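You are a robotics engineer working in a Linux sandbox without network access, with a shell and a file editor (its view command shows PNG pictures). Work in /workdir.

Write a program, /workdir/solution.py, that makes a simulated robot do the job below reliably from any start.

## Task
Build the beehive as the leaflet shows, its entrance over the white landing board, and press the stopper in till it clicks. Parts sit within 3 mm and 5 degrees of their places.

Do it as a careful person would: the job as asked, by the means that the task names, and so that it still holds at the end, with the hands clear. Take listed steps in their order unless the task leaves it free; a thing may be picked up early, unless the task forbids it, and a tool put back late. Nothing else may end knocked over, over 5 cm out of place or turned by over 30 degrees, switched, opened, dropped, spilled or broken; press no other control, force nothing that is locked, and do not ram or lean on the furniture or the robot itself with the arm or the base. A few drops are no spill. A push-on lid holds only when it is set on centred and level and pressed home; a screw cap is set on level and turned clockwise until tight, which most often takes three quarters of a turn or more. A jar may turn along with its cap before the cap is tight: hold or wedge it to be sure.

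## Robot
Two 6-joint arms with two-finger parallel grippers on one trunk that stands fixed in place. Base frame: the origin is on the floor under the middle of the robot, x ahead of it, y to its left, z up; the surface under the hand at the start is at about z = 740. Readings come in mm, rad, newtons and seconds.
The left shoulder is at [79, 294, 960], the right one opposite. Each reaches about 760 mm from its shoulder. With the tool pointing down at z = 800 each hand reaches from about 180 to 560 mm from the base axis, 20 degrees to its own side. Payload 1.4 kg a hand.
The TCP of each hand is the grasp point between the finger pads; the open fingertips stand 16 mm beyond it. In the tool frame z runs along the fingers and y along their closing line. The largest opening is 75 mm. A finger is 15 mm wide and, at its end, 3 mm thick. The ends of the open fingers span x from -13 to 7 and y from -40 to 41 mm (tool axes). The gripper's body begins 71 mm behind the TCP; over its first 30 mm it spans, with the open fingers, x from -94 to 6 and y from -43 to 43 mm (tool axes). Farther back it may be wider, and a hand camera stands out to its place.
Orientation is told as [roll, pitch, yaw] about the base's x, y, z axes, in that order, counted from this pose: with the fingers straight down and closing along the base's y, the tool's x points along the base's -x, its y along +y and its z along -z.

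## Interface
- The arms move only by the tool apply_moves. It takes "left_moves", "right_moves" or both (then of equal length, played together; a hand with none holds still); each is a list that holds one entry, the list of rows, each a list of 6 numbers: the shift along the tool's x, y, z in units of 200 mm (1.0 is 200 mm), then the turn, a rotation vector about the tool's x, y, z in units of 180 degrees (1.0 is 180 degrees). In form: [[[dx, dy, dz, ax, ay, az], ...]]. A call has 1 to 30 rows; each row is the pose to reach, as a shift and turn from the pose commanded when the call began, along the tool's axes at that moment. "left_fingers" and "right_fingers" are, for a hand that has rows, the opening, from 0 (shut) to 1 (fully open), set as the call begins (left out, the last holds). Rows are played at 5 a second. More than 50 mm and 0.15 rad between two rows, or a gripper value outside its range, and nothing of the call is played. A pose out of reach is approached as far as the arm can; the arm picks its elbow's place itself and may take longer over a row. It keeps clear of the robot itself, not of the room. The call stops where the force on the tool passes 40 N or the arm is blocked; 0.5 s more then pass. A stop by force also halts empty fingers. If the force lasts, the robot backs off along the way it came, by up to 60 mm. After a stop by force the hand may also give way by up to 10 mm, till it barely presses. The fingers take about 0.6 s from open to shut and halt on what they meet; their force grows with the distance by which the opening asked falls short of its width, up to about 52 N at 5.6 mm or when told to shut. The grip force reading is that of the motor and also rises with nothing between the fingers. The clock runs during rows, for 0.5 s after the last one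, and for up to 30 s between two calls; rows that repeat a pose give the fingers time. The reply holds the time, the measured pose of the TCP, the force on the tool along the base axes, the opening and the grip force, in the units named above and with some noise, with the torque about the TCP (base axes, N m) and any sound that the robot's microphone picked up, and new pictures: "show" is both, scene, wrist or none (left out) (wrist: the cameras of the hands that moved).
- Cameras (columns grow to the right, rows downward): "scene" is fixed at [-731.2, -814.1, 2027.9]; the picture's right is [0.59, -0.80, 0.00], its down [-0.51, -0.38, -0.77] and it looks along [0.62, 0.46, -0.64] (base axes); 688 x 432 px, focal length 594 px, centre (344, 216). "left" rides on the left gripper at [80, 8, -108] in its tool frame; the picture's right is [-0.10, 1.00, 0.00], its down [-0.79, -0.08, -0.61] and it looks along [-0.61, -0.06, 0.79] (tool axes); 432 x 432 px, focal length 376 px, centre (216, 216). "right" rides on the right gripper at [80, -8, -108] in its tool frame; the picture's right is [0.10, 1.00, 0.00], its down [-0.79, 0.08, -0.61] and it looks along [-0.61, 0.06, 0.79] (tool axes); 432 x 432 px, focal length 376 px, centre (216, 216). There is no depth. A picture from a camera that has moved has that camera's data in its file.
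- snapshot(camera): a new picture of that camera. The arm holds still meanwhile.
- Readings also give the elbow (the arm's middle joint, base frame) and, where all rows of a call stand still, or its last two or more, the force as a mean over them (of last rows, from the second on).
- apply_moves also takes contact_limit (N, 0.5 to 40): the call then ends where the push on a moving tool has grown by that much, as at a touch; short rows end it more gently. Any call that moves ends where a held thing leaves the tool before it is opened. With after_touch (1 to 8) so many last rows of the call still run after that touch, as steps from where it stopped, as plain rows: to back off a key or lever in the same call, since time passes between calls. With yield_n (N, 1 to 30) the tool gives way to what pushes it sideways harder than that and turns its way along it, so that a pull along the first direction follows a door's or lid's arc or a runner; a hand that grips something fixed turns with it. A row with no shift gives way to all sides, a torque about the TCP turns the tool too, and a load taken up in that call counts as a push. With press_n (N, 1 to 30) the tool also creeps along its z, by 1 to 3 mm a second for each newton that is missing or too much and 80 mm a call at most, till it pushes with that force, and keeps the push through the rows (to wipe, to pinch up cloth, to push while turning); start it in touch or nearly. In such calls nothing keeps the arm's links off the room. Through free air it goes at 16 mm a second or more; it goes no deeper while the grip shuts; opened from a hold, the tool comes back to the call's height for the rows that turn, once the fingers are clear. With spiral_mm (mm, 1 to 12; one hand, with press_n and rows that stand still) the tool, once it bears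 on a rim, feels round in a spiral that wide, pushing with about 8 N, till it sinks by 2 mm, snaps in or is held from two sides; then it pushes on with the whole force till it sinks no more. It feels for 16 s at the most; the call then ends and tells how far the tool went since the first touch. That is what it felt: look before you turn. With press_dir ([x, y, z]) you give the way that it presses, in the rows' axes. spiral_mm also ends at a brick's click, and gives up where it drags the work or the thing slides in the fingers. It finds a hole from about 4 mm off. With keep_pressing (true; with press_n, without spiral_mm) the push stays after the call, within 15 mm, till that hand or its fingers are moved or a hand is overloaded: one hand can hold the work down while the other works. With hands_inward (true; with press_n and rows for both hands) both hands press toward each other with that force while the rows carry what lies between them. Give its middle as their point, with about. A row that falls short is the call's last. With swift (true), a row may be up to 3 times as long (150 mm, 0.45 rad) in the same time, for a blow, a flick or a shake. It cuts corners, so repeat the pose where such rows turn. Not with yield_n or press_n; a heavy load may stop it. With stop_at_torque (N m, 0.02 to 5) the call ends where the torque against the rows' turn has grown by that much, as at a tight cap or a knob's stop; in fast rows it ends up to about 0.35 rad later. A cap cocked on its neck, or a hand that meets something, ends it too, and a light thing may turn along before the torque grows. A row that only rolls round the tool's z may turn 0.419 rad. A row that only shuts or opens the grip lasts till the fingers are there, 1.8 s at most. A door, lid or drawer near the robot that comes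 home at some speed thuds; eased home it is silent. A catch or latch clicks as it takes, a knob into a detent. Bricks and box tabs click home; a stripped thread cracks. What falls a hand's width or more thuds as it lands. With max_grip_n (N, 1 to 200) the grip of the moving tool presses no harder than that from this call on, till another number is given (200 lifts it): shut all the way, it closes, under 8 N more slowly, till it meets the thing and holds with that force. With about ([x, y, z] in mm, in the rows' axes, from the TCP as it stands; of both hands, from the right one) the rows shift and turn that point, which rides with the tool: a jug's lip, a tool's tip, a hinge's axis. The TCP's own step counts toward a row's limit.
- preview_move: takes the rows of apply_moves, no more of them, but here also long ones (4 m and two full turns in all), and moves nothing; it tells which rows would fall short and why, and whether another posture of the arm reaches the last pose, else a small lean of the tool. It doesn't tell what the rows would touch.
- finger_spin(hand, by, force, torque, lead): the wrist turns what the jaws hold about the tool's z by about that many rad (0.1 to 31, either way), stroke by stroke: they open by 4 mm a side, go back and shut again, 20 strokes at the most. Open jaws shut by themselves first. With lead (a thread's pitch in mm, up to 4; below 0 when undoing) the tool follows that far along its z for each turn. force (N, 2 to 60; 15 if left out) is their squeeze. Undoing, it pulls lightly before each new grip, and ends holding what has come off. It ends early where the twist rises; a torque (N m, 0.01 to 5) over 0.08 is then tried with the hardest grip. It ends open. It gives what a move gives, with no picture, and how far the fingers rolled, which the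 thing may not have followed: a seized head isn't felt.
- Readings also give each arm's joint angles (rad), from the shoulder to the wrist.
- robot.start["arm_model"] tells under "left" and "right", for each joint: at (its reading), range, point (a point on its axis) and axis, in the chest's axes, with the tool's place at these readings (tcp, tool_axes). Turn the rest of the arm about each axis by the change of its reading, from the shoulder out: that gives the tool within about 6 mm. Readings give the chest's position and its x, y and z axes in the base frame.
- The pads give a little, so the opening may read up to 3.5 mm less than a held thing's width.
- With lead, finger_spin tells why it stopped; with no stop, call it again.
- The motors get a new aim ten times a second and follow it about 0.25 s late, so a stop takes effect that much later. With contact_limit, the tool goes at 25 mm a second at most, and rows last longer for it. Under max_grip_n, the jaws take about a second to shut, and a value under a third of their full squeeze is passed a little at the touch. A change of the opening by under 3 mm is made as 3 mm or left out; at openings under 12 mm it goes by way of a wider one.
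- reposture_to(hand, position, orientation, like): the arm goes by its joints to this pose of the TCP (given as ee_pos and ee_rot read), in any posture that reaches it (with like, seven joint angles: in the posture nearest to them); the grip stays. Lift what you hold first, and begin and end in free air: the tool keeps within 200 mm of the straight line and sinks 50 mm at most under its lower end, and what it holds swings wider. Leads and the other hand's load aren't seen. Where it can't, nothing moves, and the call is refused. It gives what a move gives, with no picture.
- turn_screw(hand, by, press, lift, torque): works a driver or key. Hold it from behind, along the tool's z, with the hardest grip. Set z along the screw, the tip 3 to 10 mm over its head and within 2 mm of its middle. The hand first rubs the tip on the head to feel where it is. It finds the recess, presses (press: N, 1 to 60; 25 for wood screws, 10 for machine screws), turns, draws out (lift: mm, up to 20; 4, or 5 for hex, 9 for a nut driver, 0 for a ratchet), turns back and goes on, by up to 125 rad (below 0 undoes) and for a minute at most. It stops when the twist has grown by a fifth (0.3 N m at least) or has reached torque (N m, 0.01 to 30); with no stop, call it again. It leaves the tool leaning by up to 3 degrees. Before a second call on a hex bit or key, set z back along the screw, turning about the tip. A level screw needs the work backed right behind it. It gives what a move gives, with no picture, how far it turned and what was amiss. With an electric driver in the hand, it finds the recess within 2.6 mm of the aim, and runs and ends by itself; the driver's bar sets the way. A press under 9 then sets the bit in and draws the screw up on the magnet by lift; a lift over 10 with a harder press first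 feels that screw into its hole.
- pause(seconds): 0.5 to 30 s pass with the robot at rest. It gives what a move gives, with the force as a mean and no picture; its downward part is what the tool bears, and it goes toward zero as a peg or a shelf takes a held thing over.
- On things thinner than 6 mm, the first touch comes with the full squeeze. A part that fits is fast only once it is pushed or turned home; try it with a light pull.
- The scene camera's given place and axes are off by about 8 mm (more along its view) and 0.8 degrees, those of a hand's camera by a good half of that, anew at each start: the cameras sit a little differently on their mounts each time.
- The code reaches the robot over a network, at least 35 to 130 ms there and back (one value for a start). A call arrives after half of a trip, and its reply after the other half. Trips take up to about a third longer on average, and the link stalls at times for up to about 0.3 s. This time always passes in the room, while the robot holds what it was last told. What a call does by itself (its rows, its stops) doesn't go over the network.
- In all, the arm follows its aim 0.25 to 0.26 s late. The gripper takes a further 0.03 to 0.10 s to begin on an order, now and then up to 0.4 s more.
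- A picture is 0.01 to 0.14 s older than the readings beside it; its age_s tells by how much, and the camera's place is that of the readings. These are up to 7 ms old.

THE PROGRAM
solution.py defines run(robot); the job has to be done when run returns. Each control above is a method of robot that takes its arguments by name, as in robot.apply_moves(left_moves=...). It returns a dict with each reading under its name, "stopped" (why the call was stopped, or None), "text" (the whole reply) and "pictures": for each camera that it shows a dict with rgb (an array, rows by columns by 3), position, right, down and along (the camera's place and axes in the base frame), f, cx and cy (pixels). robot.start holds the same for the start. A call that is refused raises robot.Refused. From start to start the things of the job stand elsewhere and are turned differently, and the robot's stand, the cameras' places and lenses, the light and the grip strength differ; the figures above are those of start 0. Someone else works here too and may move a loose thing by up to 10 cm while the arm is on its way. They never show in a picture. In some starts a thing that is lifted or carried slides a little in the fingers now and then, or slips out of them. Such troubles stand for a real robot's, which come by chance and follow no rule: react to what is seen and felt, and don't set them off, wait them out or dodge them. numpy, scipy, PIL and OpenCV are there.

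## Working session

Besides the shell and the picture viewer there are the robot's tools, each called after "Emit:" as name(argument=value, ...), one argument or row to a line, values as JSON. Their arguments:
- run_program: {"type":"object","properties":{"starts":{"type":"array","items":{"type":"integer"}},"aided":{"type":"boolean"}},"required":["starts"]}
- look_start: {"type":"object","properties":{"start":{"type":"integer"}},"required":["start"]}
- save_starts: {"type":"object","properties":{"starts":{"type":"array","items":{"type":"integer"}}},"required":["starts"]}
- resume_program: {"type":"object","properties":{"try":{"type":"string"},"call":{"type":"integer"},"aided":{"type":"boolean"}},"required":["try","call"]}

Start 0 reads:
clock: 0.0
left_ee_pos: [344.7, 195.0, 966.1]
left_ee_rot: [-0.005, -0.011, 0.0]
left_ft_force: [0.7, -0.6, 0.0]
left_ft_torque: [-0.01, 0.01, -0.02]
left_grip_width: 75.1
left_finger_force: 0.1
left_joint angles: [0.309, 0.269, 0.0, 1.571, 1.29, 1.569, 0.307]
left_elbow: [146.1, 272.7, 1213.9]
right_ee_pos: [274.1, -449.1, 963.4]
right_ee_rot: [-0.012, 0.012, -0.005]
right_ft_force: [0.4, -0.1, 0.2]
right_ft_torque: [-0.01, 0.0, 0.02]
right_grip_width: 75.1
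right_finger_force: 0.0
right_joint angles: [-0.515, 0.106, 0.0, 1.782, 1.258, 1.587, -0.51]
right_elbow: [102.2, -324.1, 1223.1]
chest position: [0.1, -0.1, 960.1]
chest axes: [[1.0, 0.0, 0.0], [0.0, 1.0, 0.0], [0.0, 0.0, 1.0]]
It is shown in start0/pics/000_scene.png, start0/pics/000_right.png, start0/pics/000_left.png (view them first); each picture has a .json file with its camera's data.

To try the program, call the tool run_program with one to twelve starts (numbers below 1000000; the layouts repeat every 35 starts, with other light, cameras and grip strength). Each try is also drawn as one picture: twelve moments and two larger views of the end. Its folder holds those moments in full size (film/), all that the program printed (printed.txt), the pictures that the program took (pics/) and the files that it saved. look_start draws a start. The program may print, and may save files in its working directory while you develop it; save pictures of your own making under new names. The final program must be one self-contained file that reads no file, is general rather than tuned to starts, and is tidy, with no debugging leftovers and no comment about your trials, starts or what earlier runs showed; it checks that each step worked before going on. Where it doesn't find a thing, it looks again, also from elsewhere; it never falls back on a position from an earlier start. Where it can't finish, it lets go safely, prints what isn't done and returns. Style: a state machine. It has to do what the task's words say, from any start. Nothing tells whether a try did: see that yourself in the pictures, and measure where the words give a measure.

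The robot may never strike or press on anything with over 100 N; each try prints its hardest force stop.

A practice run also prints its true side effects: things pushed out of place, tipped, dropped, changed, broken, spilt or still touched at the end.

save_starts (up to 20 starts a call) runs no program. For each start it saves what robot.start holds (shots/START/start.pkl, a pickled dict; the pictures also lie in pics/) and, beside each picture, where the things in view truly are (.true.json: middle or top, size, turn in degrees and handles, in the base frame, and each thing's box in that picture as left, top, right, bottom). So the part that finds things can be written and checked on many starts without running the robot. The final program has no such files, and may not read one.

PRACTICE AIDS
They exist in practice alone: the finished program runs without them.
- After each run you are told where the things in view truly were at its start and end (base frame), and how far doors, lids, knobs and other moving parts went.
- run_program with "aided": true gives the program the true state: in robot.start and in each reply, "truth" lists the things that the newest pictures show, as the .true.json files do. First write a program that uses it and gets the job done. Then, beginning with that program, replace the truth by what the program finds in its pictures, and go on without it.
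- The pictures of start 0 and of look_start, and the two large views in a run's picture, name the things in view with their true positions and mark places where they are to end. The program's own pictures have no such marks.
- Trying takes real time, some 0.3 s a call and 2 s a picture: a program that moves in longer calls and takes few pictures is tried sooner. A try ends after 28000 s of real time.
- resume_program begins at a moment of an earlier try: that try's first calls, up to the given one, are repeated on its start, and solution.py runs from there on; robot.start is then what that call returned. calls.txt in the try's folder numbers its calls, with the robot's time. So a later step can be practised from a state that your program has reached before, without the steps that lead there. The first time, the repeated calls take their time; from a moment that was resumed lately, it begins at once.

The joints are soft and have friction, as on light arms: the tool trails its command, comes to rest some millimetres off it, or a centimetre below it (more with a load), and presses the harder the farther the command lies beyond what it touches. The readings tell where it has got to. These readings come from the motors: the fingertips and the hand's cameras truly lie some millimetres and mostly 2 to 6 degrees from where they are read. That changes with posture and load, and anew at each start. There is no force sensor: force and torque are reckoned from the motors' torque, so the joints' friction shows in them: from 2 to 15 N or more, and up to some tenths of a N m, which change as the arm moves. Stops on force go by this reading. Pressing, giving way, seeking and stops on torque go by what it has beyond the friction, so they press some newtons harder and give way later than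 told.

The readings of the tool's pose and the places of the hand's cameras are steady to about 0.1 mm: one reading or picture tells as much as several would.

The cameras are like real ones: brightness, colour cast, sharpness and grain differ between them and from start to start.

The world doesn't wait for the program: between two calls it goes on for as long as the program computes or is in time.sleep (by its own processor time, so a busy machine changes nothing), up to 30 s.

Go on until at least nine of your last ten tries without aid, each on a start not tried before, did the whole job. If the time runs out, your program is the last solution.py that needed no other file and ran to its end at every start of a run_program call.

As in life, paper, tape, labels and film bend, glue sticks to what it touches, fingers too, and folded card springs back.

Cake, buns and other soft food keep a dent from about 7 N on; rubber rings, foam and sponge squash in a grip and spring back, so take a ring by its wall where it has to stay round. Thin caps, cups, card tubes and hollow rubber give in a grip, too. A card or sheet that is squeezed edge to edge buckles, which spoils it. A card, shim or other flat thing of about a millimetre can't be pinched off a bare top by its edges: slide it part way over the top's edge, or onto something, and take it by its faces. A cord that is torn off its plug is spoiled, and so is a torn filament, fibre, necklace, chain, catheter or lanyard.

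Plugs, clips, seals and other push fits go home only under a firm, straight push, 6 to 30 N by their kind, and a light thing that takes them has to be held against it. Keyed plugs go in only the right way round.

```bash
cd /workdir; ls -laR . | head -50; cat start0/pics/*.json; nproc; free -g; python3 -V; pip list 2>/dev/null
```

```text
.:
total 16
drwxr-xr-x  4 agent agent 4096 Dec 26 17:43 .
drwxr-xr-x 22 root  root  4096 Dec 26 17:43 ..
drwxr-xr-x  2 agent agent 4096 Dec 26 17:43 pics
drwxr-xr-x  3 agent agent 4096 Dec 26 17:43 start0

./pics:
total 8
drwxr-xr-x 2 agent agent 4096 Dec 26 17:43 .
drwxr-xr-x 4 agent agent 4096 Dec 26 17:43 ..

./start0:
total 12
drwxr-xr-x 3 agent agent 4096 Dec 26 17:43 .
drwxr-xr-x 4 agent agent 4096 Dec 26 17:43 ..
drwxr-xr-x 2 agent agent 4096 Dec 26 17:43 pics

./start0/pics:
total 920
drwxr-xr-x 2 agent agent   4096 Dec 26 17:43 .
drwxr-xr-x 3 agent agent   4096 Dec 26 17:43 ..
-rw-r--r-- 1 agent agent    196 Jan  1  1970 000_left.json
-rw-r--r-- 1 agent agent 223375 Jan  1  1970 000_left.png
-rw-r--r-- 1 agent agent    196 Jan  1  1970 000_right.json
-rw-r--r-- 1 agent agent 222138 Jan  1  1970 000_right.png
-rw-r--r-- 1 agent agent    196 Jan  1  1970 000_scene.json
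-rw-r--r-- 1 agent agent 469772 Jan  1  1970 000_scene.png
{"position": [263.9, 203.8, 1072.6], "right": [0.1005, 0.995, -0.0042], "down": [0.7809, -0.0762, 0.6199], "along": [0.6164, -0.0656, -0.7847], "f": 376.1, "cx": 216.0, "cy": 216.0, "age_s": 0.07}{"position": [195.2, -454.5, 1073.3], "right": [-0.0894, 0.9959, -0.0108], "down": [0.7951, 0.0779, 0.6015], "along": [0.5999, 0.0452, -0.7988], "f": 376.1, "cx": 216.0, "cy": 216.0, "age_s": 0.1}{"position": [-731.2, -814.1, 2027.9], "right": [0.5943, -0.8042, 0.0], "down": [-0.5132, -0.3792, -0.77], "along": [0.6193, 0.4576, -0.6381], "f": 593.5, "cx": 344.0, "cy": 216.0, "age_s": 0.095}2
               total        used        free      shared  buff/cache   available
Mem:               3           0           3           0           0           3
Swap:              0           0           0
Python 3.13.15
```

View /workdir/start0/pics/000_scene.png

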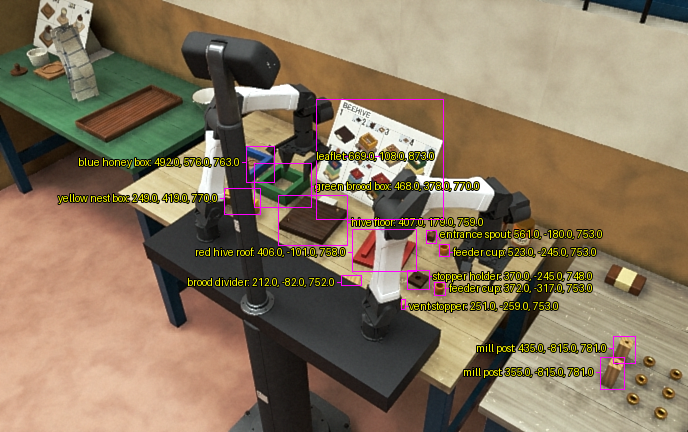

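View /workdir/start0/pics/000_right.png

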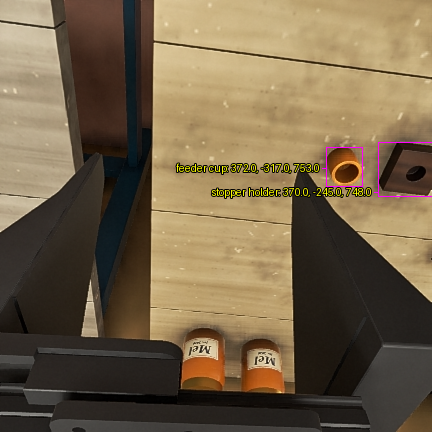

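View /workdir/start0/pics/000_left.png

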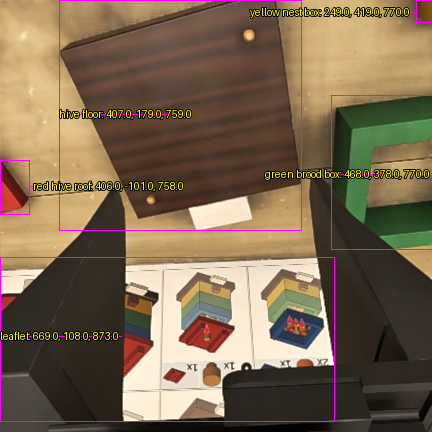

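Emit:
save_starts(
  starts=[0,1,2,3,4,5,6,7,8,9,10,11,12,13,14,15,16,17,18,19],
)

```text
shots/0: start.pkl, pics/000_scene.true.json, pics/000_right.true.json, pics/000_left.true.json
shots/1: start.pkl, pics/000_scene.true.json, pics/000_right.true.json, pics/000_left.true.json
shots/2: start.pkl, pics/000_scene.true.json, pics/000_right.true.json, pics/000_left.true.json
shots/3: start.pkl, pics/000_scene.true.json, pics/000_right.true.json, pics/000_left.true.json
shots/4: start.pkl, pics/000_scene.true.json, pics/000_right.true.json, pics/000_left.true.json
shots/5: start.pkl, pics/000_scene.true.json, pics/000_right.true.json, pics/000_left.true.json
shots/6: start.pkl, pics/000_scene.true.json, pics/000_right.true.json, pics/000_left.true.json
shots/7: start.pkl, pics/000_scene.true.json, pics/000_right.true.json, pics/000_left.true.json
shots/8: start.pkl, pics/000_scene.true.json, pics/000_right.true.json, pics/000_left.true.json
shots/9: start.pkl, pics/000_scene.true.json, pics/000_right.true.json, pics/000_left.true.json
shots/10: start.pkl, pics/000_scene.true.json, pics/000_right.true.json, pics/000_left.true.json
shots/11: start.pkl, pics/000_scene.true.json, pics/000_right.true.json, pics/000_left.true.json
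shots/12: start.pkl, pics/000_scene.true.json, pics/000_right.true.json, pics/000_left.true.json
shots/13: start.pkl, pics/000_scene.true.json, pics/000_right.true.json, pics/000_left.true.json
shots/14: start.pkl, pics/000_scene.true.json, pics/000_right.true.json, pics/000_left.true.json
shots/15: start.pkl, pics/000_scene.true.json, pics/000_right.true.json, pics/000_left.true.json
shots/16: start.pkl, pics/000_scene.true.json, pics/000_right.true.json, pics/000_left.true.json
shots/17: start.pkl, pics/000_scene.true.json, pics/000_right.true.json, pics/000_left.true.json
shots/18: start.pkl, pics/000_scene.true.json, pics/000_right.true.json, pics/000_left.true.json
shots/19: start.pkl, pics/000_scene.true.json, pics/000_right.true.json, pics/000_left.true.json
```

Emit:
look_start(
  start=1,
)

```text
clock: 0.0
left_ee_pos: [294.5, 157.2, 1000.6]
left_ee_rot: [-0.016, -0.005, -0.003]
left_ft_force: [0.3, 0.3, -0.3]
left_ft_torque: [-0.04, 0.02, 0.02]
left_grip_width: 74.9
left_finger_force: 0.1
left_joint angles: [0.469, 0.148, 0.0, 1.583, 1.4, 1.559, 0.466]
left_elbow: [112.9, 273.0, 1220.9]
right_ee_pos: [286.5, -431.8, 1014.3]
right_ee_rot: [-0.009, -0.004, -0.004]
right_ft_force: [0.4, -0.6, 0.5]
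right_ft_torque: [0.0, 0.02, 0.03]
right_grip_width: 74.9
right_finger_force: 0.1
right_joint angles: [-0.45, 0.112, 0.0, 1.571, 1.454, 1.578, -0.447]
right_elbow: [104.2, -321.1, 1222.1]
chest position: [0.1, 0.0, 960.2]
chest axes: [[1.0, 0.0, 0.0], [0.0, 1.0, 0.0], [0.0, 0.0, 1.0]]
pictures: runs/002_start1/pics/000_scene.png, runs/002_start1/pics/000_right.png, runs/002_start1/pics/000_left.png
```

```bash
cd /workdir; ls -R shots/0 runs; cat shots/0/pics/000_scene.true.json | python3 -m json.tool --compact; python3 -c "
import pickle
d=pickle.load(open('shots/0/start.pkl','rb'))
for k,v in d.items():
    if k=='pictures':
        for c,p in v.items(): print(c,{a:(b if a!='rgb' else (b.shape,b.dtype)) for a,b in p.items()})
    else: print(k,repr(v))
"
```

```text
runs:
002_start1

runs/002_start1:
pics

runs/002_start1/pics:
000_left.json
000_left.png
000_right.json
000_right.png
000_scene.json
000_scene.png

shots/0:
pics
start.pkl

shots/0/pics:
000_left.json
000_left.png
000_left.true.json
000_right.json
000_right.png
000_right.true.json
000_scene.json
000_scene.png
000_scene.true.json
{"time_s":0.0,"things":[{"name":"hive floor","centre":[407.0,179.0,759.0],"size":[168.0,198.0,38.0],"yaw":98.0,"tilt":0,"foot_top_z":[740.0,778.0],"box":[278,195,347,245]},{"name":"yellow nest box","centre":[249.0,419.0,770.0],"size":[140.0,140.0,60.0],"yaw":-168.0,"tilt":0,"foot_top_z":[740.0,800.0],"box":[224,188,260,214]},{"name":"entrance spout","centre":[561.0,-180.0,753.0],"size":[26.0,39.0,26.0],"yaw":-84.0,"tilt":0,"foot_top_z":[740.0,766.0],"box":[426,230,436,243]},{"name":"brood divider","centre":[212.0,-82.0,752.0],"size":[98.0,98.0,24.0],"yaw":-152.0,"tilt":0,"foot_top_z":[740.0,764.0],"box":[341,275,361,285]},{"name":"green brood box","centre":[468.0,378.0,770.0],"size":[140.0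,140.0,60.0],"yaw":-88.0,"tilt":0,"foot_top_z":[740.0,800.0],"box":[254,163,311,207]},{"name":"blue honey box","centre":[492.0,576.0,763.0],"size":[140.0,140.0,46.0],"yaw":4.0,"tilt":0,"foot_top_z":[740.0,786.0],"box":[246,146,274,182]},{"name":"feeder cup","centre":[523.0,-245.0,753.0],"size":[28.0,28.0,27.0],"yaw":116.0,"tilt":0,"foot_top_z":[740.0,767.0],"box":[439,244,449,256]},{"name":"feeder cup","centre":[372.0,-317.0,753.0],"size":[28.0,28.0,27.0],"yaw":19.0,"tilt":0,"foot_top_z":[740.0,767.0],"box":[434,282,445,295]},{"name":"red hive roof","centre":[406.0,-101.0,758.0],"size":[152.0,152.0,36.0],"yaw":-79.0,"tilt":0,"foot_top_z":[740.0,776.0],"box":[352,229,416,271]},{"name":"vent stopper","centre":[251.0,-259.0,753.0],"size":[26.0,26.0,26.0],"yaw":88.0,"tilt":0,"foot_top_z":[740.0,766.0],"box":[401,299,405,309]},{"name":"stopper holder","centre":[370.0,-245.0,748.0],"size":[48.0,48.0,16.0],"yaw":-90.0,"tilt":0,"foot_top_z":[740.0,756.0],"box":[407,270,429,289]},{"name":"leaflet","centre":[669.0,108.0,873.0],"size":[420.0,193.0,265.0],"yaw":-93.0,"tilt":0,"foot_top_z":[740.0,1005.0],"box":[316,99,443,219]},{"name":"mill post","centre":[355.0,-815.0,781.0],"size":[30.0,30.0,82.0],"yaw":-90.0,"tilt":0,"foot_top_z":[740.0,822.0],"box":[600,357,624,389]},{"name":"mill post","centre":[435.0,-815.0,781.0],"size":[30.0,30.0,82.0],"yaw":-90.0,"tilt":0,"foot_top_z":[740.0,822.0],"box":[613,336,635,363]}]}
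stopped None
text 'clock: 0.0\nleft_ee_pos: [344.7, 195.0, 966.1]\nleft_ee_rot: [-0.005, -0.011, 0.0]\nleft_ft_force: [0.7, -0.6, 0.0]\nleft_ft_torque: [-0.01, 0.01, -0.02]\nleft_grip_width: 75.1\nleft_finger_force: 0.1\nleft_joint angles: [0.309, 0.269, 0.0, 1.571, 1.29, 1.569, 0.307]\nleft_elbow: [146.1, 272.7, 1213.9]\nright_ee_pos: [274.1, -449.1, 963.4]\nright_ee_rot: [-0.012, 0.012, -0.005]\nright_ft_force: [0.4, -0.1, 0.2]\nright_ft_torque: [-0.01, 0.0, 0.02]\nright_grip_width: 75.1\nright_finger_force: 0.0\nright_joint angles: [-0.515, 0.106, 0.0, 1.782, 1.258, 1.587, -0.51]\nright_elbow: [102.2, -324.1, 1223.1]\nchest position: [0.1, -0.1, 960.1]\nchest axes: [[1.0, 0.0, 0.0], [0.0, 1.0, 0.0], [0.0, 0.0, 1.0]]'
clock 0.0
left_ee_pos [344.7, 195.0, 966.1]
left_ee_rot [-0.005, -0.011, 0.0]
left_ft_force [0.7, -0.6, 0.0]
left_ft_torque [-0.01, 0.01, -0.02]
left_grip_width 75.1
left_finger_force 0.1
left_joint angles [0.309, 0.269, 0.0, 1.571, 1.29, 1.569, 0.307]
left_elbow [146.1, 272.7, 1213.9]
right_ee_pos [274.1, -449.1, 963.4]
right_ee_rot [-0.012, 0.012, -0.005]
right_ft_force [0.4, -0.1, 0.2]
right_ft_torque [-0.01, 0.0, 0.02]
right_grip_width 75.1
right_finger_force 0.0
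right_joint angles [-0.515, 0.106, 0.0, 1.782, 1.258, 1.587, -0.51]
right_elbow [102.2, -324.1, 1223.1]
chest position [0.1, -0.1, 960.1]
chest axes [[1.0, 0.0, 0.0], [0.0, 1.0, 0.0], [0.0, 0.0, 1.0]]
scene {'position': array([-731.2, -814.1, 2027.9]), 'right': array([ 0.5943, -0.8042,  0.    ]), 'down': array([-0.5132, -0.3792, -0.77  ]), 'along': array([ 0.6193,  0.4576, -0.6381]), 'f': 593.5, 'cx': 344.0, 'cy': 216.0, 'age_s': 0.095, 'rgb': ((432, 688, 3), dtype('uint8'))}
right {'position': array([ 195.2, -454.5, 1073.3]), 'right': array([-0.0894,  0.9959, -0.0108]), 'down': array([0.7951, 0.0779, 0.6015]), 'along': array([ 0.5999,  0.0452, -0.7988]), 'f': 376.1, 'cx': 216.0, 'cy': 216.0, 'age_s': 0.1, 'rgb': ((432, 432, 3), dtype('uint8'))}
left {'position': array([ 263.9,  203.8, 1072.6]), 'right': array([ 0.1005,  0.995 , -0.0042]), 'down': array([ 0.7809, -0.0762,  0.6199]), 'along': array([ 0.6164, -0.0656, -0.7847]), 'f': 376.1, 'cx': 216.0, 'cy': 216.0, 'age_s': 0.07, 'rgb': ((432, 432, 3), dtype('uint8'))}
arm_model {'left': {'at': [0.3084, 0.26965, 0.0, 1.57132, 1.28962, 1.5687, 0.3077], 'range': [[-2.58309, 3.01942], [-1.53589, 2.05949], [0.0, 0.0], [0.03491, 3.05433], [-1.53589, 1.53589], [0.03491, 3.10669], [-2.05949, 2.05949]], 'point': [[60.0, 300.0, -40.9], [79.0, 293.9, 0.0], [79.0, 293.9, 0.0], [146.1, 272.6, 254.5], [386.3, 196.0, 246.9], [424.7, 183.8, 173.4], [387.4, 195.6, 137.6]], 'axis': [[0.0, 0.0, -1.0], [0.3035, 0.9528, 0.0], [0.0, 0.0, 0.0], [0.3035, 0.9528, 0.0], [0.3035, 0.9528, 0.0], [0.9528, -0.3035, 0.011], [-0.0099, 0.0053, 0.9999]], 'slides': [False, False, False, False, False, False, False], 'tcp': [344.7, 195.0, 6.2], 'tool_axes': [[-1.0, 0.0007, -0.0099], [0.0008, 1.0, -0.0053], [0.0099, -0.0053, -0.9999]]}, 'right': {'at': [-0.51557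, 0.10559, 0.0, 1.78233, 1.25821, 1.5872, -0.50964], 'range': [[-2.58309, 3.01942], [-1.53589, 2.05949], [0.0, 0.0], [0.03491, 3.05433], [-1.53589, 1.53589], [0.03491, 3.10669], [-2.05949, 2.05949]], 'point': [[60.0, -300.0, -40.9], [77.4, -309.8, 0.0], [77.4, -309.8, 0.0], [101.6, -323.6, 262.5], [320.4, -447.5, 243.1], [354.5, -466.9, 168.9], [319.7, -447.8, 133.8]], 'axis': [[0.0, 0.0, 1.0], [0.493, 0.87, 0.0], [0.0, 0.0, 0.0], [0.493, 0.87, 0.0], [0.493, 0.87, 0.0], [-0.87, 0.493, 0.0047], [-0.0121, -0.0119, -0.9999]], 'slides': [False, False, False, False, False, False, False], 'tcp': [274.1, -449.1, 3.4], 'tool_axes': [[-0.9999, 0.006, 0.0121], [0.0058, 0.9999, -0.012], [-0.0121, -0.0119, -0.9999]]}}
```

Emit:
save_starts(
  starts=[20,21,22,23,24,25,26,27,28,29,30,31,32,33,34,35,36,37,38,39],
)

```text
shots/20: start.pkl, pics/000_scene.true.json, pics/000_right.true.json, pics/000_left.true.json
shots/21: start.pkl, pics/000_scene.true.json, pics/000_right.true.json, pics/000_left.true.json
shots/22: start.pkl, pics/000_scene.true.json, pics/000_right.true.json, pics/000_left.true.json
shots/23: start.pkl, pics/000_scene.true.json, pics/000_right.true.json, pics/000_left.true.json
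shots/24: start.pkl, pics/000_scene.true.json, pics/000_right.true.json, pics/000_left.true.json
shots/25: start.pkl, pics/000_scene.true.json, pics/000_right.true.json, pics/000_left.true.json
shots/26: start.pkl, pics/000_scene.true.json, pics/000_right.true.json, pics/000_left.true.json
shots/27: start.pkl, pics/000_scene.true.json, pics/000_right.true.json, pics/000_left.true.json
shots/28: start.pkl, pics/000_scene.true.json, pics/000_right.true.json, pics/000_left.true.json
shots/29: start.pkl, pics/000_scene.true.json, pics/000_right.true.json, pics/000_left.true.json
shots/30: start.pkl, pics/000_scene.true.json, pics/000_right.true.json, pics/000_left.true.json
shots/31: start.pkl, pics/000_scene.true.json, pics/000_right.true.json, pics/000_left.true.json
shots/32: start.pkl, pics/000_scene.true.json, pics/000_right.true.json, pics/000_left.true.json
shots/33: start.pkl, pics/000_scene.true.json, pics/000_right.true.json, pics/000_left.true.json
shots/34: start.pkl, pics/000_scene.true.json, pics/000_right.true.json, pics/000_left.true.json
shots/35: start.pkl, pics/000_scene.true.json, pics/000_right.true.json, pics/000_left.true.json
shots/36: start.pkl, pics/000_scene.true.json, pics/000_right.true.json, pics/000_left.true.json
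shots/37: start.pkl, pics/000_scene.true.json, pics/000_right.true.json, pics/000_left.true.json
shots/38: start.pkl, pics/000_scene.true.json, pics/000_right.true.json, pics/000_left.true.json
shots/39: start.pkl, pics/000_scene.true.json, pics/000_right.true.json, pics/000_left.true.json
```

View /workdir/runs/002_start1/pics/000_scene.png

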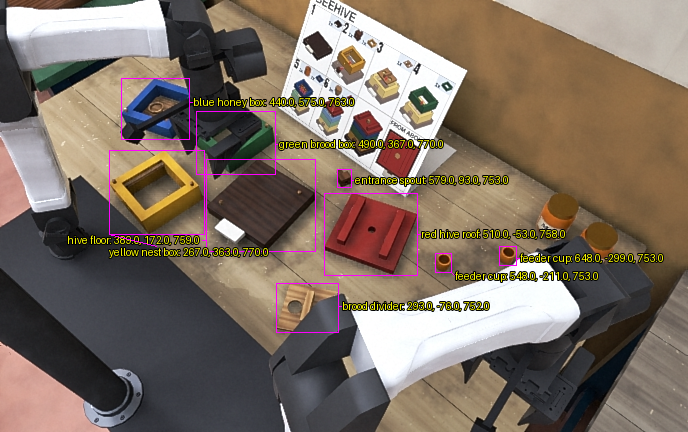

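```bash
cd /workdir; cat > tools_sum.py <<'E'
import json,pickle,numpy as np
for s in range(40):
    th={}
    for c in ['scene','left','right']:
        for t in json.load(open(f'shots/{s}/pics/000_{c}.true.json'))['things']:
            th[(t['name'],tuple(t['centre']))]=t
    d=pickle.load(open(f'shots/{s}/start.pkl','rb'))
    p=d['pictures']['scene']
    print('==',s,'cam',p['position'],p['f'],p['rgb'].shape,'wf',d['pictures']['left']['f'],d['left_ee_pos'],d['right_ee_pos'],d['chest position'])
    if s<8:
      for k in sorted(th):
        t=th[k];print('   ',t['name'],t['centre'],t['size'],t['yaw'],t['tilt'],t['foot_top_z'],{a:b for a,b in t.items() if a not in('name','centre','size','yaw','tilt','foot_top_z','box')})
E
python3 tools_sum.py
python3 -c "
from PIL import Image
for k in range(0,40,8):
    im=Image.new('RGB',(688*2,432*4))
    for i in range(8):
        im.paste(Image.open(f'shots/{k+i}/pics/000_scene.png'),((i%2)*688,(i//2)*432))
    im.save(f'pics/scenes_{k}.png')
"
```

```text
== 0 cam [-731.2 -814.1 2027.9] 593.5 (432, 688, 3) wf 376.1 [344.7, 195.0, 966.1] [274.1, -449.1, 963.4] [0.1, -0.1, 960.1]
    blue honey box [492.0, 576.0, 763.0] [140.0, 140.0, 46.0] 4.0 0 [740.0, 786.0] {}
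    brood divider [212.0, -82.0, 752.0] [98.0, 98.0, 24.0] -152.0 0 [740.0, 764.0] {}
    entrance spout [561.0, -180.0, 753.0] [26.0, 39.0, 26.0] -84.0 0 [740.0, 766.0] {}
    feeder cup [372.0, -317.0, 753.0] [28.0, 28.0, 27.0] 19.0 0 [740.0, 767.0] {}
    feeder cup [523.0, -245.0, 753.0] [28.0, 28.0, 27.0] 116.0 0 [740.0, 767.0] {}
    green brood box [468.0, 378.0, 770.0] [140.0, 140.0, 60.0] -88.0 0 [740.0, 800.0] {}
    hive floor [407.0, 179.0, 759.0] [168.0, 198.0, 38.0] 98.0 0 [740.0, 778.0] {}
    leaflet [669.0, 108.0, 873.0] [420.0, 193.0, 265.0] -93.0 0 [740.0, 1005.0] {}
    mill post [355.0, -815.0, 781.0] [30.0, 30.0, 82.0] -90.0 0 [740.0, 822.0] {}
    mill post [435.0, -815.0, 781.0] [30.0, 30.0, 82.0] -90.0 0 [740.0, 822.0] {}
    red hive roof [406.0, -101.0, 758.0] [152.0, 152.0, 36.0] -79.0 0 [740.0, 776.0] {}
    stopper holder [370.0, -245.0, 748.0] [48.0, 48.0, 16.0] -90.0 0 [740.0, 756.0] {}
    vent stopper [251.0, -259.0, 753.0] [26.0, 26.0, 26.0] 88.0 0 [740.0, 766.0] {}
    yellow nest box [249.0, 419.0, 770.0] [140.0, 140.0, 60.0] -168.0 0 [740.0, 800.0] {}
== 1 cam [  -4.  -426.2 1685.6] 524.9 (432, 688, 3) wf 376.1 [294.5, 157.2, 1000.6] [286.5, -431.8, 1014.3] [0.1, 0.0, 960.2]
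    blue honey box [440.0, 575.0, 763.0] [140.0, 140.0, 46.0] 109.0 0 [740.0, 786.0] {}
    brood divider [293.0, -76.0, 752.0] [98.0, 98.0, 24.0] -60.0 0 [740.0, 764.0] {}
    entrance spout [579.0, 93.0, 753.0] [26.0, 39.0, 26.0] -21.0 0 [740.0, 766.0] {}
    feeder cup [548.0, -211.0, 753.0] [28.0, 28.0, 27.0] 103.0 0 [740.0, 767.0] {}
    feeder cup [648.0, -299.0, 753.0] [28.0, 28.0, 27.0] -37.0 0 [740.0, 767.0] {}
    green brood box [490.0, 367.0, 770.0] [140.0, 140.0, 60.0] -91.0 0 [740.0, 800.0] {}
    hive floor [389.0, 172.0, 759.0] [168.0, 198.0, 38.0] -84.0 0 [740.0, 778.0] {}
    red hive roof [510.0, -53.0, 758.0] [152.0, 152.0, 36.0] -71.0 0 [740.0, 776.0] {}
    stopper holder [420.0, -245.0, 748.0] [48.0, 48.0, 16.0] -90.0 0 [740.0, 756.0] {}
    vent stopper [344.0, -237.0, 753.0] [26.0, 26.0, 26.0] -146.0 0 [740.0, 766.0] {}
    yellow nest box [267.0, 363.0, 770.0] [140.0, 140.0, 60.0] -95.0 0 [740.0, 800.0] {}
== 2 cam [ 137.6  998.4 1469.7] 593.5 (432, 688, 3) wf 376.1 [304.3, 137.3, 990.9] [303.1, -141.3, 965.9] [-0.0, 0.0, 959.9]
    blue honey box [586.0, 593.0, 763.0] [140.0, 140.0, 46.0] 29.0 0 [740.0, 786.0] {}
    brood divider [716.0, -188.0, 752.0] [98.0, 98.0, 24.0] 3.0 0 [740.0, 764.0] {}
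    entrance spout [360.0, -183.0, 753.0] [26.0, 39.0, 26.0] -169.0 0 [740.0, 766.0] {}
    feeder cup [358.0, -314.0, 753.0] [28.0, 28.0, 27.0] -19.0 0 [740.0, 767.0] {}
    feeder cup [490.0, -180.0, 753.0] [28.0, 28.0, 27.0] 9.0 0 [740.0, 767.0] {}
    green brood box [524.0, 357.0, 770.0] [140.0, 140.0, 60.0] 99.0 0 [740.0, 800.0] {}
    hive floor [339.0, 110.0, 759.0] [168.0, 198.0, 38.0] -17.0 0 [740.0, 778.0] {}
    red hive roof [559.0, -8.0, 758.0] [152.0, 152.0, 36.0] -77.0 0 [740.0, 776.0] {}
    stopper holder [470.0, -295.0, 748.0] [48.0, 48.0, 16.0] -90.0 0 [740.0, 756.0] {}
    vent stopper [337.0, -85.0, 753.0] [26.0, 26.0, 26.0] 0.0 0 [740.0, 766.0] {}
    yellow nest box [300.0, 320.0, 770.0] [140.0, 140.0, 60.0] -93.0 0 [740.0, 800.0] {}
== 3 cam [-278.9 1050.1 1655.7] 593.5 (432, 688, 3) wf 376.1 [265.3, 455.3, 991.1] [300.1, -147.6, 964.9] [-0.1, -0.0, 960.0]
    blue honey box [525.0, 465.0, 763.0] [140.0, 140.0, 46.0] -162.0 0 [740.0, 786.0] {}
    brood divider [334.0, -103.0, 752.0] [98.0, 98.0, 24.0] 72.0 0 [740.0, 764.0] {}
    entrance spout [653.0, -243.0, 753.0] [26.0, 39.0, 26.0] -109.0 0 [740.0, 766.0] {}
    feeder cup [236.0, -128.0, 753.0] [28.0, 28.0, 27.0] -144.0 0 [740.0, 767.0] {}
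    feeder cup [486.0, -246.0, 753.0] [28.0, 28.0, 27.0] 131.0 0 [740.0, 767.0] {}
    green brood box [539.0, 259.0, 770.0] [140.0, 140.0, 60.0] -96.0 0 [740.0, 800.0] {}
    hive floor [419.0, 69.0, 759.0] [168.0, 198.0, 38.0] -84.0 0 [740.0, 778.0] {}
    red hive roof [527.0, -124.0, 758.0] [152.0, 152.0, 36.0] -86.0 0 [740.0, 776.0] {}
    stopper holder [420.0, -345.0, 748.0] [48.0, 48.0, 16.0] -90.0 0 [740.0, 756.0] {}
    vent stopper [321.0, -353.0, 753.0] [26.0, 26.0, 26.0] -107.0 0 [740.0, 766.0] {}
    yellow nest box [357.0, 261.0, 770.0] [140.0, 140.0, 60.0] -91.0 0 [740.0, 800.0] {}
== 4 cam [  61.3  167.3 1886.4] 531.6 (432, 688, 3) wf 376.1 [318.7, 98.1, 965.4] [331.6, -213.4, 988.1] [0.1, -0.0, 960.0]
    blue honey box [343.0, 541.0, 763.0] [140.0, 140.0, 46.0] 93.0 0 [740.0, 786.0] {}
    brood divider [253.0, -133.0, 752.0] [98.0, 98.0, 24.0] -160.0 0 [740.0, 764.0] {}
    entrance spout [304.0, -436.0, 753.0] [26.0, 39.0, 26.0] 103.0 0 [740.0, 766.0] {}
    feeder cup [453.0, -316.0, 753.0] [28.0, 28.0, 27.0] 115.0 0 [740.0, 767.0] {}
    feeder cup [559.0, -358.0, 753.0] [28.0, 28.0, 27.0] -151.0 0 [740.0, 767.0] {}
    green brood box [454.0, 319.0, 770.0] [140.0, 140.0, 60.0] 153.0 0 [740.0, 800.0] {}
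    hive floor [336.0, 106.0, 759.0] [168.0, 198.0, 38.0] -89.0 0 [740.0, 778.0] {}
    leaflet [683.0, 148.0, 873.0] [420.0, 193.0, 265.0] -96.0 0 [740.0, 1005.0] {}
    red hive roof [452.0, -76.0, 758.0] [152.0, 152.0, 36.0] -91.0 0 [740.0, 776.0] {}
    stopper holder [370.0, -295.0, 748.0] [48.0, 48.0, 16.0] -90.0 0 [740.0, 756.0] {}
    vent stopper [410.0, -217.0, 753.0] [26.0, 26.0, 26.0] -38.0 0 [740.0, 766.0] {}
    yellow nest box [250.0, 312.0, 770.0] [140.0, 140.0, 60.0] 8.0 0 [740.0, 800.0] {}
== 5 cam [  89.4 -460.5 1709.7] 577.3 (432, 688, 3) wf 376.1 [334.9, 209.1, 965.0] [276.6, -444.3, 963.2] [0.1, 0.0, 960.1]
    blue honey box [464.0, 514.0, 763.0] [140.0, 140.0, 46.0] 172.0 0 [740.0, 786.0] {}
    brood divider [304.0, -160.0, 752.0] [98.0, 98.0, 24.0] -1.0 0 [740.0, 764.0] {}
    entrance spout [414.0, -209.0, 753.0] [26.0, 39.0, 26.0] -20.0 0 [740.0, 766.0] {}
    feeder cup [387.0, -31.0, 753.0] [28.0, 28.0, 27.0] 73.0 0 [740.0, 767.0] {}
    feeder cup [446.0, -129.0, 753.0] [28.0, 28.0, 27.0] -1.0 0 [740.0, 767.0] {}
    green brood box [556.0, 335.0, 770.0] [140.0, 140.0, 60.0] -102.0 0 [740.0, 800.0] {}
    hive floor [440.0, 120.0, 759.0] [168.0, 198.0, 38.0] -90.0 0 [740.0, 778.0] {}
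    red hive roof [557.0, -71.0, 758.0] [152.0, 152.0, 36.0] -86.0 0 [740.0, 776.0] {}
    stopper holder [470.0, -295.0, 748.0] [48.0, 48.0, 16.0] -90.0 0 [740.0, 756.0] {}
    vent stopper [412.0, -339.0, 753.0] [26.0, 26.0, 26.0] -39.0 0 [740.0, 766.0] {}
    yellow nest box [380.0, 293.0, 770.0] [140.0, 140.0, 60.0] 93.0 0 [740.0, 800.0] {}
== 6 cam [  71.4  324.4 1877. ] 539.1 (432, 688, 3) wf 376.1 [319.0, 102.0, 965.4] [360.9, -210.0, 966.0] [-0.0, 0.0, 959.9]
    blue honey box [405.0, 589.0, 763.0] [140.0, 140.0, 46.0] 7.0 0 [740.0, 786.0] {}
    brood divider [312.0, -102.0, 752.0] [98.0, 98.0, 24.0] 37.0 0 [740.0, 764.0] {}
    entrance spout [296.0, -283.0, 753.0] [26.0, 39.0, 26.0] 24.0 0 [740.0, 766.0] {}
    feeder cup [359.0, -254.0, 753.0] [28.0, 28.0, 27.0] -71.0 0 [740.0, 767.0] {}
    feeder cup [539.0, -227.0, 753.0] [28.0, 28.0, 27.0] 141.0 0 [740.0, 767.0] {}
    green brood box [542.0, 332.0, 770.0] [140.0, 140.0, 60.0] 176.0 0 [740.0, 800.0] {}
    hive floor [422.0, 96.0, 759.0] [168.0, 198.0, 38.0] -90.0 0 [740.0, 778.0] {}
    red hive roof [543.0, -100.0, 758.0] [152.0, 152.0, 36.0] -92.0 0 [740.0, 776.0] {}
    stopper holder [470.0, -295.0, 748.0] [48.0, 48.0, 16.0] -90.0 0 [740.0, 756.0] {}
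    vent stopper [411.0, -406.0, 753.0] [26.0, 26.0, 26.0] 122.0 0 [740.0, 766.0] {}
    yellow nest box [310.0, 301.0, 770.0] [140.0, 140.0, 60.0] -77.0 0 [740.0, 800.0] {}
== 7 cam [  97.8  242.  1890.2] 593.5 (432, 688, 3) wf 376.1 [293.4, 157.4, 997.6] [308.5, -299.8, 998.0] [0.1, -0.1, 960.0]
    blue honey box [443.0, 513.0, 763.0] [140.0, 140.0, 46.0] 7.0 0 [740.0, 786.0] {}
    brood divider [225.0, -306.0, 752.0] [98.0, 98.0, 24.0] 164.0 0 [740.0, 764.0] {}
    entrance spout [307.0, -179.0, 753.0] [26.0, 39.0, 26.0] -6.0 0 [740.0, 766.0] {}
    feeder cup [326.0, -99.0, 753.0] [28.0, 28.0, 27.0] 82.0 0 [740.0, 767.0] {}
    feeder cup [521.0, -402.0, 753.0] [28.0, 28.0, 27.0] -29.0 0 [740.0, 767.0] {}
    green brood box [442.0, 288.0, 770.0] [140.0, 140.0, 60.0] -104.0 0 [740.0, 800.0] {}
    hive floor [359.0, 60.0, 759.0] [168.0, 198.0, 38.0] -80.0 0 [740.0, 778.0] {}
    leaflet [682.0, 139.0, 873.0] [420.0, 193.0, 265.0] -85.0 0 [740.0, 1005.0] {}
    red hive roof [474.0, -135.0, 758.0] [152.0, 152.0, 36.0] -92.0 0 [740.0, 776.0] {}
    stopper holder [370.0, -345.0, 748.0] [48.0, 48.0, 16.0] -90.0 0 [740.0, 756.0] {}
    vent stopper [321.0, -401.0, 753.0] [26.0, 26.0, 26.0] 93.0 0 [740.0, 766.0] {}
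    yellow nest box [231.0, 260.0, 770.0] [140.0, 140.0, 60.0] -86.0 0 [740.0, 800.0] {}
== 8 cam [ -76.8  870.7 1384.6] 578.0 (432, 688, 3) wf 376.1 [310.3, 121.8, 966.2] [299.1, -148.0, 966.0] [0.1, -0.1, 959.9]
== 9 cam [ -36.8  -55.1 1882. ] 461.6 (432, 688, 3) wf 376.1 [266.8, 455.8, 962.9] [257.3, -465.7, 1021.9] [-0.0, 0.0, 960.1]
== 10 cam [ 184.5 -224.7 1861.1] 555.5 (432, 688, 3) wf 376.1 [325.0, 89.1, 965.0] [230.4, -497.5, 1004.3] [-0.1, -0.0, 960.0]
== 11 cam [ -54.4  522.4 2181. ] 524.7 (432, 688, 3) wf 376.1 [318.0, 111.8, 964.9] [306.8, -300.8, 963.9] [-0.1, -0.2, 959.9]
== 12 cam [1.200e+00 2.695e+02 2.190e+03] 593.5 (432, 688, 3) wf 376.1 [327.6, 224.9, 965.2] [322.2, -93.6, 966.0] [-0.0, -0.0, 960.0]
== 13 cam [  -47.9 -1061.   2260.2] 593.5 (432, 688, 3) wf 376.1 [280.8, 431.5, 962.7] [239.0, -491.1, 1028.4] [-0.0, 0.1, 960.0]
== 14 cam [ -38.3  150.4 2315.9] 593.5 (432, 688, 3) wf 376.1 [290.9, 163.8, 1026.8] [322.7, -90.1, 966.6] [-0.1, 0.1, 960.0]
== 15 cam [ 104.1  218.5 1898.6] 563.9 (432, 688, 3) wf 376.1 [303.0, 126.4, 968.3] [338.0, -204.9, 964.5] [-0.1, -0.2, 960.0]
== 16 cam [ 143.6  203.4 1888.3] 523.0 (432, 688, 3) wf 376.1 [288.1, 170.8, 998.3] [308.1, -303.6, 999.0] [0.1, 0.0, 959.9]
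== 17 cam [  28.9  176.4 1916.3] 593.5 (432, 688, 3) wf 376.1 [319.7, 93.3, 966.0] [307.6, -300.8, 964.3] [0.1, 0.1, 959.8]
== 18 cam [ -18.2 1060.6 1157.1] 593.5 (432, 688, 3) wf 376.1 [304.4, 143.4, 965.2] [299.7, -146.6, 965.9] [0.0, 0.0, 960.0]
== 19 cam [  95.7  863.8 1474.3] 422.7 (432, 688, 3) wf 376.1 [297.7, 142.8, 968.2] [350.8, -187.6, 965.1] [-0.1, 0.0, 960.0]
== 20 cam [ -30.5  177.  2210.1] 593.5 (432, 688, 3) wf 376.1 [300.4, 147.4, 1017.9] [310.7, -122.8, 966.6] [-0.1, -0.1, 960.1]
== 21 cam [ -54.2  147.  2224. ] 593.5 (432, 688, 3) wf 376.1 [339.3, 202.8, 964.7] [317.4, -100.1, 965.5] [0.1, 0.0, 959.9]
== 22 cam [  89.7  244.7 1946.9] 533.4 (432, 688, 3) wf 376.1 [366.9, 220.5, 965.4] [283.2, -438.1, 962.9] [-0.2, -0.1, 959.9]
== 23 cam [ 228.2  965.8 1428.9] 546.5 (432, 688, 3) wf 376.1 [315.9, 114.8, 965.7] [336.5, -208.4, 987.8] [0.0, 0.1, 960.0]
== 24 cam [ 252.   246.8 1828.2] 579.7 (432, 688, 3) wf 376.1 [264.7, 463.1, 963.6] [309.4, -128.7, 966.2] [0.0, -0.1, 960.1]
== 25 cam [ 169.   -23.6 1880.5] 553.9 (432, 688, 3) wf 376.1 [373.5, 193.7, 965.2] [347.7, -186.4, 964.7] [0.1, 0.0, 960.0]
== 26 cam [  93.   206.4 1976.3] 593.5 (432, 688, 3) wf 376.1 [273.1, 35.6, 989.2] [338.3, -203.1, 965.4] [-0.1, -0.0, 959.9]
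== 27 cam [ 199.7  -99.1 1894.2] 460.8 (432, 688, 3) wf 376.1 [262.6, 461.5, 1007.7] [263.1, -460.1, 963.9] [-0.0, 0.2, 960.0]
== 28 cam [ 161.   136.3 1913.8] 426.3 (432, 688, 3) wf 376.1 [314.7, 110.3, 966.3] [312.0, -118.9, 966.7] [-0.0, 0.0, 959.8]
== 29 cam [ -58.  -416.9 1751.4] 541.7 (432, 688, 3) wf 376.1 [309.7, 121.9, 965.5] [263.9, -460.9, 962.4] [0.1, 0.1, 960.0]
== 30 cam [ 122.5  296.7 1917.4] 564.1 (432, 688, 3) wf 376.1 [257.1, 471.9, 962.2] [303.4, -139.1, 964.6] [-0.1, 0.2, 960.0]
== 31 cam [  91.1   27.9 1923.3] 510.0 (432, 688, 3) wf 376.1 [286.9, 421.8, 994.8] [232.8, -499.5, 1024.9] [0.2, 0.0, 960.0]
== 32 cam [  46.4  -74.4 1870.5] 495.5 (432, 688, 3) wf 376.1 [273.7, 445.0, 989.3] [245.2, -477.6, 963.2] [-0.1, -0.1, 960.0]
== 33 cam [  85.5   87.5 1942. ] 514.5 (432, 688, 3) wf 376.1 [291.1, 419.2, 962.1] [309.3, -296.7, 963.6] [-0.0, -0.0, 959.8]
== 34 cam [ 137.4  413.  1898.1] 478.2 (432, 688, 3) wf 376.1 [276.3, 189.1, 1021.3] [284.4, -424.3, 962.9] [0.0, 0.1, 959.9]
== 35 cam [  78.   191.8 1932.2] 537.5 (432, 688, 3) wf 376.1 [250.1, 475.5, 1020.1] [274.0, -447.9, 998.6] [-0.1, -0.1, 959.9]
== 36 cam [  88.1  -10.3 1886.1] 567.2 (432, 688, 3) wf 376.1 [331.3, 217.3, 964.3] [282.5, -431.2, 962.6] [0.1, 0.2, 959.9]
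== 37 cam [  18.9  229.5 2239.9] 593.5 (432, 688, 3) wf 376.1 [294.0, 157.5, 1004.7] [307.2, -129.8, 966.0] [0.0, 0.0, 959.9]
== 38 cam [ 133.8  360.4 1897.3] 515.4 (432, 688, 3) wf 376.1 [258.2, 86.5, 1021.0] [254.3, -469.2, 963.7] [0.1, 0.1, 960.0]
== 39 cam [ -24.9  937.6 1299.6] 536.4 (432, 688, 3) wf 376.1 [260.7, 80.5, 1017.0] [342.5, -195.6, 964.7] [-0.1, 0.2, 960.0]
```

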